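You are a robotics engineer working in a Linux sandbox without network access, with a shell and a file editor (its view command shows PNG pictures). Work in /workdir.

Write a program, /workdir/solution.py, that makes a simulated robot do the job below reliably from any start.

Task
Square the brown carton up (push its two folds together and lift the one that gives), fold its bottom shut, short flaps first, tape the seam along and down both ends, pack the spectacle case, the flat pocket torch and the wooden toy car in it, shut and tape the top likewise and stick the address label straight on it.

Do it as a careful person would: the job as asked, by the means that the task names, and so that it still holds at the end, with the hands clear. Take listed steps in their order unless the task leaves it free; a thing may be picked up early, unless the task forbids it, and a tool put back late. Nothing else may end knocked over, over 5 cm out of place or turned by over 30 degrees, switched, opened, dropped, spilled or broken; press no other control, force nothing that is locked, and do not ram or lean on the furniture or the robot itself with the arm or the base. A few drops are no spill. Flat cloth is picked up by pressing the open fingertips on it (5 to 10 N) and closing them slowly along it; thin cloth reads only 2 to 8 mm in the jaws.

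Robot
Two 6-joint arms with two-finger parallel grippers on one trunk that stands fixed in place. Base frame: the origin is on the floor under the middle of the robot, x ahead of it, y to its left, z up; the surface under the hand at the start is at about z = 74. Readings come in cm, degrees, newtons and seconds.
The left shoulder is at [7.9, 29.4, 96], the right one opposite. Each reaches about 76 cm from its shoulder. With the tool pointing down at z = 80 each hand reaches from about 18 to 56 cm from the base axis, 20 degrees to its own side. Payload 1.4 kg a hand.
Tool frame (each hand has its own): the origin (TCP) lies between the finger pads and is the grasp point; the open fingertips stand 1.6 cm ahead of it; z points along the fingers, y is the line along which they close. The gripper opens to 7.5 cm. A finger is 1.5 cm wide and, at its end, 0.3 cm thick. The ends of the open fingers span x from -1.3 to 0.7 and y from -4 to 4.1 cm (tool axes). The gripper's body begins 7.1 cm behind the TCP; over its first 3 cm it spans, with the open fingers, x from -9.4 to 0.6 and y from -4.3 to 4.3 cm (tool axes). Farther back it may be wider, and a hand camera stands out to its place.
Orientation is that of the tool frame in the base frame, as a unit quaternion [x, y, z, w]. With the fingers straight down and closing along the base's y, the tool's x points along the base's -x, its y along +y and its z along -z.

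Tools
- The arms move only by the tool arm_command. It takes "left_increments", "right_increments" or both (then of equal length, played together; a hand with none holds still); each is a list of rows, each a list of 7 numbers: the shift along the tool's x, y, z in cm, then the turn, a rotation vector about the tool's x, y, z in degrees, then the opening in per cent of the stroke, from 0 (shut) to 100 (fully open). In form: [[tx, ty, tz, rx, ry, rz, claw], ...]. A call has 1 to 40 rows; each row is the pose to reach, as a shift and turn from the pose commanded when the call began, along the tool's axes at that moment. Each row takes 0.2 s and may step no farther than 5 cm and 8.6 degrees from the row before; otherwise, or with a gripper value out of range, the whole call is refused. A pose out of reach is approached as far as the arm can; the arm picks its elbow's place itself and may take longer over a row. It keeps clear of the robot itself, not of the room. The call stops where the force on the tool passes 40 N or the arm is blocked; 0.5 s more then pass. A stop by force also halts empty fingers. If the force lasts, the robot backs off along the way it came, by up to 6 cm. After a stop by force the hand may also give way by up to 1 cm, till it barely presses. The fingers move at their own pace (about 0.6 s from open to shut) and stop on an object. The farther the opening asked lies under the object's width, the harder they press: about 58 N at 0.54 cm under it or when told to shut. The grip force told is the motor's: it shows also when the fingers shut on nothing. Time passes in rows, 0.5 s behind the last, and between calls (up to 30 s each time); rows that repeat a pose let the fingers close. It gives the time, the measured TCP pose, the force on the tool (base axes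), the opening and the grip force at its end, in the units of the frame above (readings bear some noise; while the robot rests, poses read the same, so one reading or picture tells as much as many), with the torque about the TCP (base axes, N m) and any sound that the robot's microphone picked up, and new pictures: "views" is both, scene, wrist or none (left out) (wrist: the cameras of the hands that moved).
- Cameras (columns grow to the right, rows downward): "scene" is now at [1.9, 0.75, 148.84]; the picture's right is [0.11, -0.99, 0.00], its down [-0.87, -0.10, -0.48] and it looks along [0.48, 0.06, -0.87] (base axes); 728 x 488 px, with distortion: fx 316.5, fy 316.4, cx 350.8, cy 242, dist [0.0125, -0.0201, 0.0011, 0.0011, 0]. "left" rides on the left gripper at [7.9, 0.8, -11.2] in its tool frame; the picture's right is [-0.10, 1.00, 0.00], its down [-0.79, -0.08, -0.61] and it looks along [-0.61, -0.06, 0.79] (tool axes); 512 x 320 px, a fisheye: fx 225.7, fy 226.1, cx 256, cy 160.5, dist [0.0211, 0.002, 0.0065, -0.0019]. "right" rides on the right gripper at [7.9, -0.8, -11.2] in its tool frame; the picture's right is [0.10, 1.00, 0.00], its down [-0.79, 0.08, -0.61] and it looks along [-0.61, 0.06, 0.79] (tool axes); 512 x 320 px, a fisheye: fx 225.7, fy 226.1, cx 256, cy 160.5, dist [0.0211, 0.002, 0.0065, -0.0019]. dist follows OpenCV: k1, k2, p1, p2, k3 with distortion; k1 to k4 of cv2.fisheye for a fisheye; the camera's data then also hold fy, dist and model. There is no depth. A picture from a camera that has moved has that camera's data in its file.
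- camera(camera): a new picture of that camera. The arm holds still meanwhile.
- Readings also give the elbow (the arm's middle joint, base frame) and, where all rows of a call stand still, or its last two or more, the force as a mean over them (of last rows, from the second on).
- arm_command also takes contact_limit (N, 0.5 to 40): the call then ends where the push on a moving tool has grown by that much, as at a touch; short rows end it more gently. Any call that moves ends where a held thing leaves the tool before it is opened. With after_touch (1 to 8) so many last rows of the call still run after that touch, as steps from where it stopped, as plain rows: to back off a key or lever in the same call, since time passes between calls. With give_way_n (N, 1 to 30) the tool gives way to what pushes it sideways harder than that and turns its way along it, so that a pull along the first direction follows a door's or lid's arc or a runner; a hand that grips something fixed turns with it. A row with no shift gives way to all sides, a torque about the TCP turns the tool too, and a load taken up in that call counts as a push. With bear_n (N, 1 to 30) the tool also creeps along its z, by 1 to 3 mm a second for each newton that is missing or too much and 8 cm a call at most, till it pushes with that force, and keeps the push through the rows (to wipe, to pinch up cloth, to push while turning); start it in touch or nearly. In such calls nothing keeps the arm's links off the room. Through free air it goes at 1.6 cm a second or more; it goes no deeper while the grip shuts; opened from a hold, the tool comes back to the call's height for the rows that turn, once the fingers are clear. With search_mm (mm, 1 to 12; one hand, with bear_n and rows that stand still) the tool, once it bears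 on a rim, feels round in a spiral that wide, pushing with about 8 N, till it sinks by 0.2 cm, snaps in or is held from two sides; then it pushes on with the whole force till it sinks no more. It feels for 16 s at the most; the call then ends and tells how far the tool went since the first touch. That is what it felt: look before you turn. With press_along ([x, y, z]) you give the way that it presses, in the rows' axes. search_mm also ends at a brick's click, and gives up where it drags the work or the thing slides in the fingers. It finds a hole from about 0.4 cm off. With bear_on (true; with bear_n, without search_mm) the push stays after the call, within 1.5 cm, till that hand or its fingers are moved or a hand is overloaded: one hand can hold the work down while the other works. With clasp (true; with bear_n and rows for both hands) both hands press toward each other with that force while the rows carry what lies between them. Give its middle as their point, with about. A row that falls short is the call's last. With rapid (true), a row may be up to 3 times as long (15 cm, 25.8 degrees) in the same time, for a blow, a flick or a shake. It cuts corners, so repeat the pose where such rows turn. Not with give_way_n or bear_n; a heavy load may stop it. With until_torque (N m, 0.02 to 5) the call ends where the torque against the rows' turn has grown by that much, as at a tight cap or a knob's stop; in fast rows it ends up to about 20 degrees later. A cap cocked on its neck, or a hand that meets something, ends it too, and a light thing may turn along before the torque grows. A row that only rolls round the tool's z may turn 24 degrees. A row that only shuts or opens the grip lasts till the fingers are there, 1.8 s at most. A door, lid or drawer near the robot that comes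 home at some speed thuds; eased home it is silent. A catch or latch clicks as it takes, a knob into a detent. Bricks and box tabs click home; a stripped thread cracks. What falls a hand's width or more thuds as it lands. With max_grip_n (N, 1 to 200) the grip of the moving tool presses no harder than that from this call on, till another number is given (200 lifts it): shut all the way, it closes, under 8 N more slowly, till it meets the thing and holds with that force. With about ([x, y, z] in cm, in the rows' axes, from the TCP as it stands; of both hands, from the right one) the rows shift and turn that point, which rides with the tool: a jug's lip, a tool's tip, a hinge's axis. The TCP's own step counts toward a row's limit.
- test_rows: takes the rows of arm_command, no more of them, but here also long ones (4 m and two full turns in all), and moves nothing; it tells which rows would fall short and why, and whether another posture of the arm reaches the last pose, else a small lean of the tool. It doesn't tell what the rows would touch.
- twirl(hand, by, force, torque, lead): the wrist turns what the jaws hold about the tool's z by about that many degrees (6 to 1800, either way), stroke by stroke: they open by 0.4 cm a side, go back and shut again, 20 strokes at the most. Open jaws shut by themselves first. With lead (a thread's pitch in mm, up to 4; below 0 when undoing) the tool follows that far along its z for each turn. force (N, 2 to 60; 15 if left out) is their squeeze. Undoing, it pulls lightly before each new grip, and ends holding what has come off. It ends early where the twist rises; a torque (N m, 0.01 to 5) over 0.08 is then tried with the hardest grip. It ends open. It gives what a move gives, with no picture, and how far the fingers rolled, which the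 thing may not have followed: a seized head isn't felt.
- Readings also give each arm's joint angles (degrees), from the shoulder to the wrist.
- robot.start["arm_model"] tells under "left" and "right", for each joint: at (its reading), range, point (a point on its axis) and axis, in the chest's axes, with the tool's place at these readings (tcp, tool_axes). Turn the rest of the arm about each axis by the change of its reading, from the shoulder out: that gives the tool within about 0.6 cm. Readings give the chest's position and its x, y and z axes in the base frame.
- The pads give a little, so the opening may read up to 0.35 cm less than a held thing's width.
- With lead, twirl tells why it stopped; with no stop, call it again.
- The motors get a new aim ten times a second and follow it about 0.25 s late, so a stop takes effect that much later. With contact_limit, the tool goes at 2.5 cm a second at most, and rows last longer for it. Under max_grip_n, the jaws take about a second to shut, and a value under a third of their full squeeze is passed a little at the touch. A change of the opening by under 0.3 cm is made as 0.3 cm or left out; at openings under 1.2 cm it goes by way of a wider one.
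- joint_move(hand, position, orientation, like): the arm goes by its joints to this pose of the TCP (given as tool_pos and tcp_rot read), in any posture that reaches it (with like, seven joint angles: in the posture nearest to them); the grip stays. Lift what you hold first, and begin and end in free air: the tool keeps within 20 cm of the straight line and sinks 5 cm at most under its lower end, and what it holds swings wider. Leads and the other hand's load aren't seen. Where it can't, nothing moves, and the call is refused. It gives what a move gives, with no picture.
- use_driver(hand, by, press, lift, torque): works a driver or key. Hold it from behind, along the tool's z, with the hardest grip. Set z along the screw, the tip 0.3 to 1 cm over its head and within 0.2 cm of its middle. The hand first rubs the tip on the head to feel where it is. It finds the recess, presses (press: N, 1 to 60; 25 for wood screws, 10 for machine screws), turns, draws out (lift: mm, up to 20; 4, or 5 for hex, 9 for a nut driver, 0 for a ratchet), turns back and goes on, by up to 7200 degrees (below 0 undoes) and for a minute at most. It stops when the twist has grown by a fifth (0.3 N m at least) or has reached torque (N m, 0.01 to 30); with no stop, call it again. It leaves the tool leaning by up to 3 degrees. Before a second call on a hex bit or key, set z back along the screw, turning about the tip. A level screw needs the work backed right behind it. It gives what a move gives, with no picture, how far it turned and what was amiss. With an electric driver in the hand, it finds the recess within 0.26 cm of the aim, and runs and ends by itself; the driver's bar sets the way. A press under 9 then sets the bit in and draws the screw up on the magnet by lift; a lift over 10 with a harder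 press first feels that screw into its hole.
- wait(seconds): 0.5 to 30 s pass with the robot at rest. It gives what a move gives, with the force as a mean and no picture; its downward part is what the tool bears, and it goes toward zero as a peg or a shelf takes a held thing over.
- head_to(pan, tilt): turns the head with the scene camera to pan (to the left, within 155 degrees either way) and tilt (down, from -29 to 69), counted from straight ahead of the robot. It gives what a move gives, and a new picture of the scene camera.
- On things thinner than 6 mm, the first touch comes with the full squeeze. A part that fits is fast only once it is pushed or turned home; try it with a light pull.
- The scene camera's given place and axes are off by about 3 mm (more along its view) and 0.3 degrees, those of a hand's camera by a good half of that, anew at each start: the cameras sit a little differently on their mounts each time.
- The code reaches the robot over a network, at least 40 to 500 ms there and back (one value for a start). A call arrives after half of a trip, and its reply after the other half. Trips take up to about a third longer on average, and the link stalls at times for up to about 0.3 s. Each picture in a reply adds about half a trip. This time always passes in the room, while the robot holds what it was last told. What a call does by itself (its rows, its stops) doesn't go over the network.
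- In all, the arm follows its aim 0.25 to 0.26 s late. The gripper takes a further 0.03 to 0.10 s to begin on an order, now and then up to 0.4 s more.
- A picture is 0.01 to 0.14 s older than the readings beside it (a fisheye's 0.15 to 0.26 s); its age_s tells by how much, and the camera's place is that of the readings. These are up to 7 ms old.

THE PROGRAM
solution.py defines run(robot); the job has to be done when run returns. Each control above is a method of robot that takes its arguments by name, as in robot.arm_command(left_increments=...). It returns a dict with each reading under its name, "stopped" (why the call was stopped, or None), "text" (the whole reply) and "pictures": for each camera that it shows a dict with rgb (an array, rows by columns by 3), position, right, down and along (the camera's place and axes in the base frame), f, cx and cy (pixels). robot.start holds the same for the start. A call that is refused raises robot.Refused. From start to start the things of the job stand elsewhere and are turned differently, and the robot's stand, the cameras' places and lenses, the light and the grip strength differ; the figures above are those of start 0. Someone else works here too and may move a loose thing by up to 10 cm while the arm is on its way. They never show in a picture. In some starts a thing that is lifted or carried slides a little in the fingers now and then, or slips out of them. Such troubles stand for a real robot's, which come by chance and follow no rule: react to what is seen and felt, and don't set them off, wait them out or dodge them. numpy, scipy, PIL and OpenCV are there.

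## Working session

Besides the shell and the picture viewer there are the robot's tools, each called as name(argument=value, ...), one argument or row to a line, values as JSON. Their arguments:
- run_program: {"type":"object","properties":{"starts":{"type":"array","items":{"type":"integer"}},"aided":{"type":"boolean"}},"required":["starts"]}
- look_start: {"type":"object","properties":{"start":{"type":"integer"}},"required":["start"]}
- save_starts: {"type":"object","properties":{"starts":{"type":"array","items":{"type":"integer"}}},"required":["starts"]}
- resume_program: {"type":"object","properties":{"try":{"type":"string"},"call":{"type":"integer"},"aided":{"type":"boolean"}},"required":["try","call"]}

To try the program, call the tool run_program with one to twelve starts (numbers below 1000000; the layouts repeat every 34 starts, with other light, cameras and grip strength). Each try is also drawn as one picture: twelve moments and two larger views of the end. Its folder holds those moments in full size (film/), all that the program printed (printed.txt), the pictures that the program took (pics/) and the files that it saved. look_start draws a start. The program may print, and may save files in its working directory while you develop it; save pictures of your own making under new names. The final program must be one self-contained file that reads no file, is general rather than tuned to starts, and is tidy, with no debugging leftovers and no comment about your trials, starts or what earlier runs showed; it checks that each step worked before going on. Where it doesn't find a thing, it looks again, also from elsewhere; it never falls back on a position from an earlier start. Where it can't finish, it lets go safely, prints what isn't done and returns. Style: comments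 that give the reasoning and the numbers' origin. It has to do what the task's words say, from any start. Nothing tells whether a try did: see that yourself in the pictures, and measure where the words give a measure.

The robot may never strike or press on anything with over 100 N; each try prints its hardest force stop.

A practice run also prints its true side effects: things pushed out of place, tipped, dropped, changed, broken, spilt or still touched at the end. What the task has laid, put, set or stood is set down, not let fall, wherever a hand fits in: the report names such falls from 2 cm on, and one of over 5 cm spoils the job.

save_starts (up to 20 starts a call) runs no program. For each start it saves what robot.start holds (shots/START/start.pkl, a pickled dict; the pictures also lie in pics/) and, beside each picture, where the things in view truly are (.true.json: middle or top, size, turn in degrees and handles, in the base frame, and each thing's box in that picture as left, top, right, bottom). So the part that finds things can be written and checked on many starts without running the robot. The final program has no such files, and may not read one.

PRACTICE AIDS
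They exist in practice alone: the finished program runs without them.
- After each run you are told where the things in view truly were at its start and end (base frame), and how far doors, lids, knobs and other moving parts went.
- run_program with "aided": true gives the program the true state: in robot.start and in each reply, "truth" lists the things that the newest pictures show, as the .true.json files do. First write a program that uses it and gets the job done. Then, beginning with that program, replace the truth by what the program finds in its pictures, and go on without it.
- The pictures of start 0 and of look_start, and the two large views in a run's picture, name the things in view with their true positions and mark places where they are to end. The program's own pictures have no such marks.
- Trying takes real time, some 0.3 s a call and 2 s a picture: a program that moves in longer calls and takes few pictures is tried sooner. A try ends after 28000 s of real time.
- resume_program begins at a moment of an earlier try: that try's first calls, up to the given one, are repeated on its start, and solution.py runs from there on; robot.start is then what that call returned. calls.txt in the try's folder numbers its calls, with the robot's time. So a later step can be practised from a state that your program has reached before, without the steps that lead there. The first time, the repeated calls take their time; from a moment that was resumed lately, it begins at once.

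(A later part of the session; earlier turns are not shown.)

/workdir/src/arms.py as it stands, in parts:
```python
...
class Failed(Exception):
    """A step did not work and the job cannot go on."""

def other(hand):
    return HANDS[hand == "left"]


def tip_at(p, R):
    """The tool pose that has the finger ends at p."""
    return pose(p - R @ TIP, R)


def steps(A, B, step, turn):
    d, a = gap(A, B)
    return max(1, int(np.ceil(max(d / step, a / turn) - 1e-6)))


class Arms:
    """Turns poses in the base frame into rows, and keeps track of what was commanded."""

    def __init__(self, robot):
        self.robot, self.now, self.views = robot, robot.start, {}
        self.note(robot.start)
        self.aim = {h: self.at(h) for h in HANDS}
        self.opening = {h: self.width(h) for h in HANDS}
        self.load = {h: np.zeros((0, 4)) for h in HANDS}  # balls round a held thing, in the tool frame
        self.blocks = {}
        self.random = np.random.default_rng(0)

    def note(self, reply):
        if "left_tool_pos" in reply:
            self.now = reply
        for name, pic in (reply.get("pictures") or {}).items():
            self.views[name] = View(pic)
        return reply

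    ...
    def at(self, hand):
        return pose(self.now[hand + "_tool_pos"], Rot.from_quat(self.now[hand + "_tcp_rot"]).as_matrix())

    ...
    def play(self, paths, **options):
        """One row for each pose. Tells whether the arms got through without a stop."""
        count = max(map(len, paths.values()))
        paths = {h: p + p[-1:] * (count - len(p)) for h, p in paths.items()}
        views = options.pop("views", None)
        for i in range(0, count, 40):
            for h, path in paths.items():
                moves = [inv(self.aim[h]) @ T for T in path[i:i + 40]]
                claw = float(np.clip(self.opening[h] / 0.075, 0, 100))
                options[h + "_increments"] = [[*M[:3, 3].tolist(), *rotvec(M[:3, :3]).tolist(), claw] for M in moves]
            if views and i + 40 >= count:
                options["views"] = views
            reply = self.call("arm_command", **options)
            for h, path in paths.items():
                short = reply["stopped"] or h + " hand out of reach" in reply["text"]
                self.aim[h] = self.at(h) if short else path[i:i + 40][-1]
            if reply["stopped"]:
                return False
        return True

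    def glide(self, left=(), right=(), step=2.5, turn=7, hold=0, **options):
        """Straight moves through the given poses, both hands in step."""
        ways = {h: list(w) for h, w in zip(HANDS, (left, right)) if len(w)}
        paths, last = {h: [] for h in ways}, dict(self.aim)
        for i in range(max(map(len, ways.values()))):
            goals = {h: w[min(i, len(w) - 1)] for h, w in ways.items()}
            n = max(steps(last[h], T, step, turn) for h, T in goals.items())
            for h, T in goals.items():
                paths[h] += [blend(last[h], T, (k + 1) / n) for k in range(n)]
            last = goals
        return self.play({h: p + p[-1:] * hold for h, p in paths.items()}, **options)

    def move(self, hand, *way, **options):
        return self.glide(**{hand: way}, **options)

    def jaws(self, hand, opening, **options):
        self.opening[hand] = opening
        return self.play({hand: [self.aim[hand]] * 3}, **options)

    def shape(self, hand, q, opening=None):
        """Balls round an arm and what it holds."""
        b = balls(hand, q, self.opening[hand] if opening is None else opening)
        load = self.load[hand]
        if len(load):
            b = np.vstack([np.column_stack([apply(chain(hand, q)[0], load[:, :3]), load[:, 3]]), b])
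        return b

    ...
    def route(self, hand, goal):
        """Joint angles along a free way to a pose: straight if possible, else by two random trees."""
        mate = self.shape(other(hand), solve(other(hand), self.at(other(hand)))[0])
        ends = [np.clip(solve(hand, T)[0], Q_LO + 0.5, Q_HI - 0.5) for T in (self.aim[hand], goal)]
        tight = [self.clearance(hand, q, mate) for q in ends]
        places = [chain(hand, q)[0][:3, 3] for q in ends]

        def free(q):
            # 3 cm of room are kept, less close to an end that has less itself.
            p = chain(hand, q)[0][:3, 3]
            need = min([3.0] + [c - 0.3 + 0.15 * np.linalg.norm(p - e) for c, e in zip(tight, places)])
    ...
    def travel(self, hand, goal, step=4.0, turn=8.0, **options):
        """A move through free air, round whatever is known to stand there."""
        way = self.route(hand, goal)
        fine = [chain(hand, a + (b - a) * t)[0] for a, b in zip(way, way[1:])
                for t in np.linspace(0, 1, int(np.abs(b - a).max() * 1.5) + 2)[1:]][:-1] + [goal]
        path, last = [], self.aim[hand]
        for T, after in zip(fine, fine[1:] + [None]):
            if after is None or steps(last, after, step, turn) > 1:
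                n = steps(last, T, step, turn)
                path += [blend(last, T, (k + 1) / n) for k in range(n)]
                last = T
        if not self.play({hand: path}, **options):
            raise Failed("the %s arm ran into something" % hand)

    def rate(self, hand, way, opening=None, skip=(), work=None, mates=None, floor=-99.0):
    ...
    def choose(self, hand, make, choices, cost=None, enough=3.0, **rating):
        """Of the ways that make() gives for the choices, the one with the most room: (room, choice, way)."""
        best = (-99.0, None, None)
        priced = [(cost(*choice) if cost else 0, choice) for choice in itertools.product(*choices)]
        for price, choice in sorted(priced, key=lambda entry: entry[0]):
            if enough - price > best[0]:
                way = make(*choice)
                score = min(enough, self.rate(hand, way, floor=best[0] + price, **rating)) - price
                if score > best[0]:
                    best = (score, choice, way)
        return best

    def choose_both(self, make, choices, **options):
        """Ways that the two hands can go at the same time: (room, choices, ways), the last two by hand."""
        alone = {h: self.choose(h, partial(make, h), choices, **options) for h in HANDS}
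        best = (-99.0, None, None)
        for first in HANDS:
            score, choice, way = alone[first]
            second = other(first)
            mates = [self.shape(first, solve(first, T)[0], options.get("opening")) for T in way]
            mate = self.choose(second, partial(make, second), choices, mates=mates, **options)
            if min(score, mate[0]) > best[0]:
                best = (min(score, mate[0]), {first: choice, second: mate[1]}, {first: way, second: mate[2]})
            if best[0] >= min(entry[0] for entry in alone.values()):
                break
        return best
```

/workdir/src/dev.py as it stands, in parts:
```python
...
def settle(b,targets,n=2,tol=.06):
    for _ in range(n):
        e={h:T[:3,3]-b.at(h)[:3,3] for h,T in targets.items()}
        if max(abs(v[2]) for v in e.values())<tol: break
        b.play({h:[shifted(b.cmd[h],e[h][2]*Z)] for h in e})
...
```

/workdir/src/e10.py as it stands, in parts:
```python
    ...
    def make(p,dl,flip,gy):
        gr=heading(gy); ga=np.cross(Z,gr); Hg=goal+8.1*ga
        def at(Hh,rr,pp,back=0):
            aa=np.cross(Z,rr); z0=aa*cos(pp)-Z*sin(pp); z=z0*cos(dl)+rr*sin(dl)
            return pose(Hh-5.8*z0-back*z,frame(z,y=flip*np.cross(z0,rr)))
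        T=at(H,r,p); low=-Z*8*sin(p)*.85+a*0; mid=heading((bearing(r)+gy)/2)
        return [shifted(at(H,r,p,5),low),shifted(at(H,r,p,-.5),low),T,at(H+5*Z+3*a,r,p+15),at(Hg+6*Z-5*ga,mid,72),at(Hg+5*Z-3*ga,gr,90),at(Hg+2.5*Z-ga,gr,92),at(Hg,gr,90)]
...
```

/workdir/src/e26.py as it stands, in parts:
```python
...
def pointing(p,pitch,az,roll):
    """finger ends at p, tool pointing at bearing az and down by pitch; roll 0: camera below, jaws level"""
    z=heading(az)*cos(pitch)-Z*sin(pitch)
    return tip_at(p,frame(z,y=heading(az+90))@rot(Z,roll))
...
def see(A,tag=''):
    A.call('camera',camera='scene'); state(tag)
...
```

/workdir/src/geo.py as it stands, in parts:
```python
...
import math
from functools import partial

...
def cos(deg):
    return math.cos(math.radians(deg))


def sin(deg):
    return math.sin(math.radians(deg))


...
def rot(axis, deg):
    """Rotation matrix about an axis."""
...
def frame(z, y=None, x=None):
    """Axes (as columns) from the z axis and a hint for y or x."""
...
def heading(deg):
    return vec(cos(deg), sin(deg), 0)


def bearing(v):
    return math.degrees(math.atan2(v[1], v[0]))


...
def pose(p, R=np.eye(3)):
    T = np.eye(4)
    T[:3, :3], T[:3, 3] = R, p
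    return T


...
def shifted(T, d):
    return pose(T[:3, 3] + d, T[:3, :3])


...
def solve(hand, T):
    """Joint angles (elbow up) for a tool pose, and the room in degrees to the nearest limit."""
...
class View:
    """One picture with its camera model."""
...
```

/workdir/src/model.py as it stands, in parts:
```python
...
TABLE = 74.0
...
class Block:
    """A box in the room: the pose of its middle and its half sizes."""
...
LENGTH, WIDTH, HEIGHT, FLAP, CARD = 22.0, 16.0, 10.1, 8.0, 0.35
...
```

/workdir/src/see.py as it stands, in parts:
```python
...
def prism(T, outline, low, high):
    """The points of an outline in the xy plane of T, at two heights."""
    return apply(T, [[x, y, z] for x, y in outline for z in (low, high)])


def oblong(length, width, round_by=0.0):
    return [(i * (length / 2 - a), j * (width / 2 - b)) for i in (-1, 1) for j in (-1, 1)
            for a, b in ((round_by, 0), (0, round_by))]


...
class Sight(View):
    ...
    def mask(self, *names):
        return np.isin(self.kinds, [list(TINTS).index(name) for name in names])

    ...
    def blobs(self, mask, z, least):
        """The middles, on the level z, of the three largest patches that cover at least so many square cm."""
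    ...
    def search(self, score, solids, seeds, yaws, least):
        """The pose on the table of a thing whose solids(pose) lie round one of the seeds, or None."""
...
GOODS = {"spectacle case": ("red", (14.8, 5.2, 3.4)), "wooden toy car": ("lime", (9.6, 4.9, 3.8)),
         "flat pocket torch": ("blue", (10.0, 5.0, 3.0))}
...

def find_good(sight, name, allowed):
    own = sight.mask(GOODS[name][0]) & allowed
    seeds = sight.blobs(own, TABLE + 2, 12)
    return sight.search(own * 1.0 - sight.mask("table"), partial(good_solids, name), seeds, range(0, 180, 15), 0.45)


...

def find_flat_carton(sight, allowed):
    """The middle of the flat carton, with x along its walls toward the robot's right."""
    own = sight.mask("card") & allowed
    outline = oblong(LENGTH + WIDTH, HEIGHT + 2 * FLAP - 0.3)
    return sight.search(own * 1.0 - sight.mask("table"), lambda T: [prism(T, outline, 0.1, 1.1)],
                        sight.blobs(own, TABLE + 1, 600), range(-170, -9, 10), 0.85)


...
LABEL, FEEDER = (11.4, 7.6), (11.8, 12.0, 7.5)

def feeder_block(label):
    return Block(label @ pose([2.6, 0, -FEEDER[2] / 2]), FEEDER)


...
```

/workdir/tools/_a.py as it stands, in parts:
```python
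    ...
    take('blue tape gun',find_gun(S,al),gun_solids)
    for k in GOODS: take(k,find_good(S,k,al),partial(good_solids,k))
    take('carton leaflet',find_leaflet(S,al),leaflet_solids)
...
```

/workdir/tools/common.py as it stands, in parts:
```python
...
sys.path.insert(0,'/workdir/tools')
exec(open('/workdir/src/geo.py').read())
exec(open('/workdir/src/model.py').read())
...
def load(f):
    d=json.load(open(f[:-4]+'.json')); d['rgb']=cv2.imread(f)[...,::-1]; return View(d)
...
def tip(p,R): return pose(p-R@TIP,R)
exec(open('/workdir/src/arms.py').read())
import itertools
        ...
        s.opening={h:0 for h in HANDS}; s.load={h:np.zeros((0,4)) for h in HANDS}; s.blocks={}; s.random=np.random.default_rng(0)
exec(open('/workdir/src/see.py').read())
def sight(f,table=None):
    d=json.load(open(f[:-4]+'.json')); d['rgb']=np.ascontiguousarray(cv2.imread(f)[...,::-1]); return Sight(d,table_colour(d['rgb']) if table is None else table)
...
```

```bash
cd /workdir; python3 - <<'E'
s=open('src/arms.py').read()
s=s.replace('''        self.robot, self.now, self.views = robot, robot.start, {}
        self.note(robot.start)
''','''        self.robot = robot
        self.note(robot.start)
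''')
s=s.replace('''        for name, pic in (reply.get("pictures") or {}).items():
            self.views[name] = View(pic)
''','')
s=s.replace('''        views = options.pop("views", None)
''','').replace('''            if views and i + 40 >= count:
                options["views"] = views
''','')
s=s.replace('''def other(hand):''','''class Stopped(Failed):
    """A move ended early: the hand met something, or lost what it held."""


def other(hand):''')
s=s.replace('''"""One row for each pose. Tells whether the arms got through without a stop."""''','''"""One row for each pose."""''')
s=s.replace('''            if reply["stopped"]:
                return False
        return True
''','''            if reply["stopped"]:
                raise Stopped("a move was stopped: %s" % reply["stopped"])
''')
s=s.replace("        return self.play({h: p + p[-1:] * hold","        self.play({h: p + p[-1:] * hold").replace("        return self.glide(**{hand: way}","        self.glide(**{hand: way}").replace("        return self.play({hand: [self.aim[hand]] * 3}","        self.play({hand: [self.aim[hand]] * 3}")
s=s.replace('''        if not self.play({hand: path}, **options):
            raise Failed("the %s arm ran into something" % hand)
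''','''        self.play({hand: path}, **options)
''')
s=s.replace('''    def shape(self, hand''','''    def settle(self, goals, within=0.25, axes=(1, 1, 1)):
        """Makes up for the soft joints' lag till the readings are at the goals. Gives the lag by hand."""
        for _ in range(2):
            errors = {h: (T[:3, 3] - self.at(h)[:3, 3]) * axes for h, T in goals.items()}
            if max(np.linalg.norm(e) for e in errors.values()) < within:
                break
            self.glide(**{h: [shifted(self.aim[h], np.clip(e, -1.5, 1.5))] for h, e in errors.items()})
        return {h: self.aim[h][:3, 3] - T[:3, 3] for h, T in goals.items()}

    def body(self, hand):
        """Balls round an arm where it is now."""
        return self.shape(hand, solve(hand, self.at(hand))[0])

    def shape(self, hand''')
s=s.replace("mate = self.shape(other(hand), solve(other(hand), self.at(other(hand)))[0])","mate = self.body(other(hand))")
s=s.replace('''def steps(A, B''','''def pointing(p, pitch, azimuth, roll=0):
    """Finger ends at p, pointing down by pitch. With no roll the jaws are level and the camera is below."""
    z = heading(azimuth) * cos(pitch) - Z * sin(pitch)
    return tip_at(p, frame(z, y=heading(azimuth + 90)) @ rot(Z, roll))


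def drawn_back(T, by):
    return T @ pose([0, 0, -by])


def steps(A, B''')
s=s.replace('''        """Of the ways that make() gives for the choices, the one with the most room: (room, choice, way)."""
        best = (-99.0, None, None)''','''        """Of the ways that make() gives for the choices, the one with the most room, less its cost."""
        best = Plan(-99.0, None, None)''').replace('''                    best = (score, choice, way)''','''                    best = Plan(score, choice, way)''')
s=s.replace('''"""Ways that the two hands can go at the same time: (room, choices, ways), the last two by hand."""''','''"""Ways that the two hands can go at the same time; choices and ways are given by hand."""''')
s=s.replace('''        best = (-99.0, None, None)
        for first''','''        best = Plan(-99.0, None, None)
        if min(plan.score for plan in alone.values()) <= best.score:
            return best
        for first''').replace("best = (min(score, mate[0]), {first: choice, second: mate[1]}, {first: way, second: mate[2]})","best = Plan(min(score, mate.score), {first: choice, second: mate.choice}, {first: way, second: mate.way})")
s=s.replace("min(score, mate[0]) > best[0]","min(score, mate.score) > best.score").replace("best[0]","best.score").replace("entry[0] for entry in alone","plan.score for plan in alone")
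s=s.replace('''class Arms:''','''Plan = namedtuple("Plan", "score choice way")


def feasible(plan, what, least=-1.0):
    """The balls round the hand are generous, so a plan may cut into them a little."""
    if plan.score < least:
        raise Failed("found no way to " + what)
    return plan


class Arms:''')
open('src/arms.py','w').write(s)
g=open('src/geo.py').read()
g=g.replace("from functools import partial","from collections import namedtuple\nfrom functools import partial")
open('src/geo.py','w').write(g)
s=open('src/see.py').read()
s=s.replace('''def find_flat_carton(''','''def flat_solids(T):
    return [prism(T, oblong(LENGTH + WIDTH, HEIGHT + 2 * FLAP - 0.3), 0.1, 1.1)]


def find_flat_carton(''').replace('''    outline = oblong(LENGTH + WIDTH, HEIGHT + 2 * FLAP - 0.3)
    return sight.search(own * 1.0 - sight.mask("table"), lambda T: [prism(T, outline, 0.1, 1.1)],
                        sight.blobs(own, TABLE + 1, 600), range(-170, -9, 10), 0.85)''','''    seeds = sight.blobs(own, TABLE + 1, 300)
    return sight.search(own * 1.0 - sight.mask("table"), flat_solids, seeds, range(-170, -9, 10), 0.5)''')
s=s.replace("def find_good(sight, name, allowed)","def find_good(name, sight, allowed)")
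s=s.replace('''def feeder_block(label):
    return Block(label @ pose([2.6, 0, -FEEDER[2] / 2]), FEEDER)
''','''def label_solids(T):
    return [prism(T, oblong(*LABEL), 0, 0)]


def feeder_blocks(label):
    return [Block(label @ pose([2.6, 0, -FEEDER[2] / 2]), FEEDER)]
''')
s+='''

def upright_blocks(size, T):
    return [Block(T @ pose(size[2] / 2 * Z), size)]


# For each thing: how it is found, its outline for the cameras and its room for the arms. They are looked
# for in this order, since the later ones share colours with the earlier ones.
Kind = namedtuple("Kind", "find solids blocks")
KINDS = {"carton": Kind(find_flat_carton, flat_solids, partial(upright_blocks, (LENGTH + WIDTH, HEIGHT + 2 * FLAP, 1.2))),
         "tape gun": Kind(find_gun, gun_solids, gun_blocks),
         **{name: Kind(partial(find_good, name), partial(good_solids, name), partial(upright_blocks, size))
            for name, (_, size) in GOODS.items()},
         "leaflet": Kind(find_leaflet, leaflet_solids, leaflet_blocks),
         "label": Kind(find_label, label_solids, feeder_blocks)}
'''
open('src/see.py','w').write(s)
E
sed -i 's/find_good(S,k,al)/find_good(k,S,al)/' tools/_a.py
./py - <<'E'
import sys; sys.path.insert(0,'tools')
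from common import *
F=pickle.load(open('view/found.pkl','rb'))
for n,R in F.items():
    o=R['outline'][:,0]; f=lambda k:'(%3d,%3d,%4d)'%(*R[k][:2,3],bearing(R[k][:3,0]))
    print('%2d'%n,'x %2d..%3d y %4d..%3d'%(o[:,0].min(),o[:,0].max(),o[:,1].min(),o[:,1].max()),*[f(k) for k in('brown carton','blue tape gun','spectacle case','wooden toy car','flat pocket torch','address label','carton leaflet')])
E
```

```text
 0 x 17.. 87 y  -89.. 49 ( 37,-19, -89) ( 55,-58,  11) ( 32, 26, 136) ( 27,  6,  14) ( 50, 25, 155) ( 56, 12,   0) ( 75,-26,   0)
 1 x 22.. 93 y  -89.. 51 ( 50,-17, -82) ( 60,-52,  24) ( 57, 24,  15) ( 32,  3,  85) ( 46, 12, 152) ( 66,  8,  25) ( 79,-22,   1)
 2 x 22.. 93 y  -94.. 45 ( 54,-25, -89) ( 56,-54,  12) ( 51, 19,  -5) ( 28,  8,  84) ( 39,  1, 165) ( 52,  5,  -4) ( 82,-31,   0)
 3 x 27.. 97 y  -94.. 45 ( 46,-24, -89) ( 65,-63,  10) ( 41, 19, 160) ( 30,  7,  87) ( 53,  9,  88) ( 66,  8,   0) ( 85,-30,   0)
 4 x 21.. 92 y  -95.. 45 ( 37,-29, -87) ( 58,-53,  25) ( 50, 25, 168) ( 27,  3,  78) ( 44,  5, 156) ( 57,  6, -28) ( 79,-39,  -2)
 5 x 31..102 y  -94.. 45 ( 52,-24, -85) ( 72,-69,  -2) ( 55,  6,  90) ( 41,  3, 166) ( 75, -2, 168) ( 73,  9,  -1) ( 82,-33,  -7)
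 6 x 22.. 93 y -100.. 40 ( 36,-26, -94) ( 62,-70,  22) ( 40, 21, 162) ( 29,  5,  80) ( 40,  8, 146) ( 59, -5,  -4) ( 80,-42,   5)
 7 x 31..102 y  -89.. 49 ( 50,-21, -59) ( 72,-61,   4) ( 50, 24,  80) ( 39, 25,  18) ( 48,  6, 128) ( 67, 10,  26) ( 86,-24,  -9)
 8 x 31..102 y  -93.. 45 ( 52,-24, -88) ( 70,-63,  10) ( 45, 24,  23) ( 50, 13, 170) ( 55, -1,  17) ( 71,  8,   0) ( 91,-30,   0)
 9 x 17.. 88 y  -84.. 56 ( 34,-17, -87) ( 64,-57,   0) ( 27, 29, 160) ( 35, 13, 151) ( 48, 21,  55) ( 59, 11,   7) ( 71,-21,  -7)
10 x 31..102 y  -89.. 50 ( 50,-27,-111) ( 75,-58,  25) ( 47, 32,  15) ( 51,  0,  14) ( 55, 17, 154) ( 68, 14,   5) ( 82,-20,   8)
11 x 31..102 y  -94.. 45 ( 50,-25,-108) ( 74,-67, -12) ( 57, 24,  40) ( 42,  4,  -5) ( 56,  3,  48) ( 71, 15,  21) ( 84,-25, -13)
12 x 17.. 89 y  -96.. 45 ( 37,-21, -73) ( 53,-71,  -6) ( 32, 22, 146) ( 47, 17,  99) ( 47,  5,  14) ( 62,  6,  13) ( 65,-30,   0)
13 x 27.. 97 y  -99.. 40 ( 52,-31, -85) ( 65,-68,  10) ( 39, 17,  32) ( 38,  2,  26) ( 54, -2, 119) ( 66,  3,   0) ( 85,-36,   0)
14 x 32..103 y  -84.. 55 ( 50,-21, -95) ( 71,-56,  -3) ( 52, 35, 123) ( 42, 20,  29) ( 54, 11, 149) ( 67, 25,  16) ( 87,-14,  13)
15 x 21.. 92 y -101.. 39 ( 37,-31,-109) ( 60,-74,   5) ( 40, 18,   2) ( 32,  1, 169) ( 43,  0, 104) ( 65, -5,  17) ( 78,-39,  -2)
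16 x 31..101 y  -98.. 39 ( 52,-30,-101) ( 68,-57,  22) ( 53, 17,  19) ( 46, -2,   7) ( 59,  0, 100) ( 74, -6,   0) ( 90,-38,   0)
17 x 21.. 92 y  -90.. 50 ( 40,-22, -72) ( 57,-54,  11) ( 37, 26,  48) ( 30,  5, 102) ( 44,  8,  57) ( 53, 25, -37) ( 79,-13,  -5)
18 x 32..104 y  -94.. 45 ( 54,-24, -78) ( 72,-53,  29) ( 56, 18, 169) ( 39, 15,  61) ( 51,  6,  95) ( 74,  9, -30) ( 90,-24,  -5)
19 x 21.. 91 y  -84.. 55 ( 44,-17, -62) ( 63,-55,  -8) ( 45, 39,  26) ( 46, 21,  10) ( 43,  9,   7) ( 62, 18, -21) ( 77,-15,  -6)
20 x 27.. 98 y  -84.. 55 ( 50,-18, -66) ( 66,-55,  10) ( 44, 32, 171) ( 40, 12,  94) ( 54, 11, 143) ( 67, 21,   7) ( 83,-17,  -9)
21 x 17.. 88 y  -90.. 50 ( 41,-19,-128) ( 55,-53,  19) ( 28, 23, 108) ( 39, 27,  24) ( 40,  9,  30) ( 56, 20,  -5) ( 77,-28,  -1)
22 x 22.. 92 y -105.. 33 ( 35,-35, -85) ( 66,-67,  19) ( 48, 10,  88) ( 29,  4, 118) ( 43, -4, 146) ( 60,-12,  26) ( 80,-42,   1)
23 x 26.. 96 y  -99.. 39 ( 39,-36, -84) ( 70,-59,  35) ( 58, 21, 125) ( 50,  8,  -2) ( 45, -4,  72) ( 63, -2, -13) ( 86,-26,  -1)
24 x 31..103 y  -94.. 45 ( 52,-24, -89) ( 70,-63,   9) ( 55, 23,  49) ( 37, 12,  50) ( 56,  1,  28) ( 71,  8,   0) ( 91,-31,   0)
25 x 17.. 88 y -104.. 35 ( 34,-37, -73) ( 66,-76,   5) ( 38, 12, 143) ( 31, -6, 166) ( 44, -4, 130) ( 58,  4, -18) ( 69,-37, -18)
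26 x 27.. 98 y -100.. 40 ( 47,-31, -74) ( 71,-61,  14) ( 56, 12, 154) ( 38, -1, 151) ( 49, -2,  68) ( 65, -4,  -6) ( 85,-37,   1)
27 x 26.. 97 y  -94.. 45 ( 46,-23, -83) ( 66,-71,  -4) ( 41, 19,  62) ( 62, 19, 131) ( 47,  4, 123) ( 67,  1, -11) ( 83,-34,   8)
28 x 22.. 93 y  -89.. 50 ( 37,-17, -82) ( 65,-59,   0) ( 39, 27,  29) ( 35, 10,  63) ( 53, 23,  76) ( 51,  7,  10) ( 74,-22,  -3)
29 x 22.. 94 y  -89.. 51 ( 45,-22, -69) ( 60,-51,  29) ( 46, 27,  76) ( 31, 11,  -6) ( 43,  5, 172) ( 63, 15,  26) ( 81,-16,  -5)
30 x 17.. 88 y  -95.. 45 ( 36,-31, -96) ( 55,-64,  10) ( 37, 24,  76) ( 24,  6, 116) ( 43,  5,  53) ( 56,  7,   0) ( 76,-31,   0)
31 x 17.. 87 y  -94.. 44 ( 39,-21, -83) ( 57,-59,  21) ( 27, 12,  69) ( 26, 29, 136) ( 40,  8, 156) ( 53, 15, -19) ( 73,-25,   6)
32 x 31..102 y  -99.. 39 ( 51,-30, -86) ( 74,-59,  24) ( 47,  2,  54) ( 35, -2, 101) ( 70,-20, 135) ( 74,  0,   9) ( 90,-31,  -1)
33 x 17.. 88 y  -90.. 50 ( 34,-28, -84) ( 58,-62,  -7) ( 33, 26, 132) ( 47,  1, 112) ( 35,  6, 130) ( 58,  9,   2) ( 72,-21,  -4)
```

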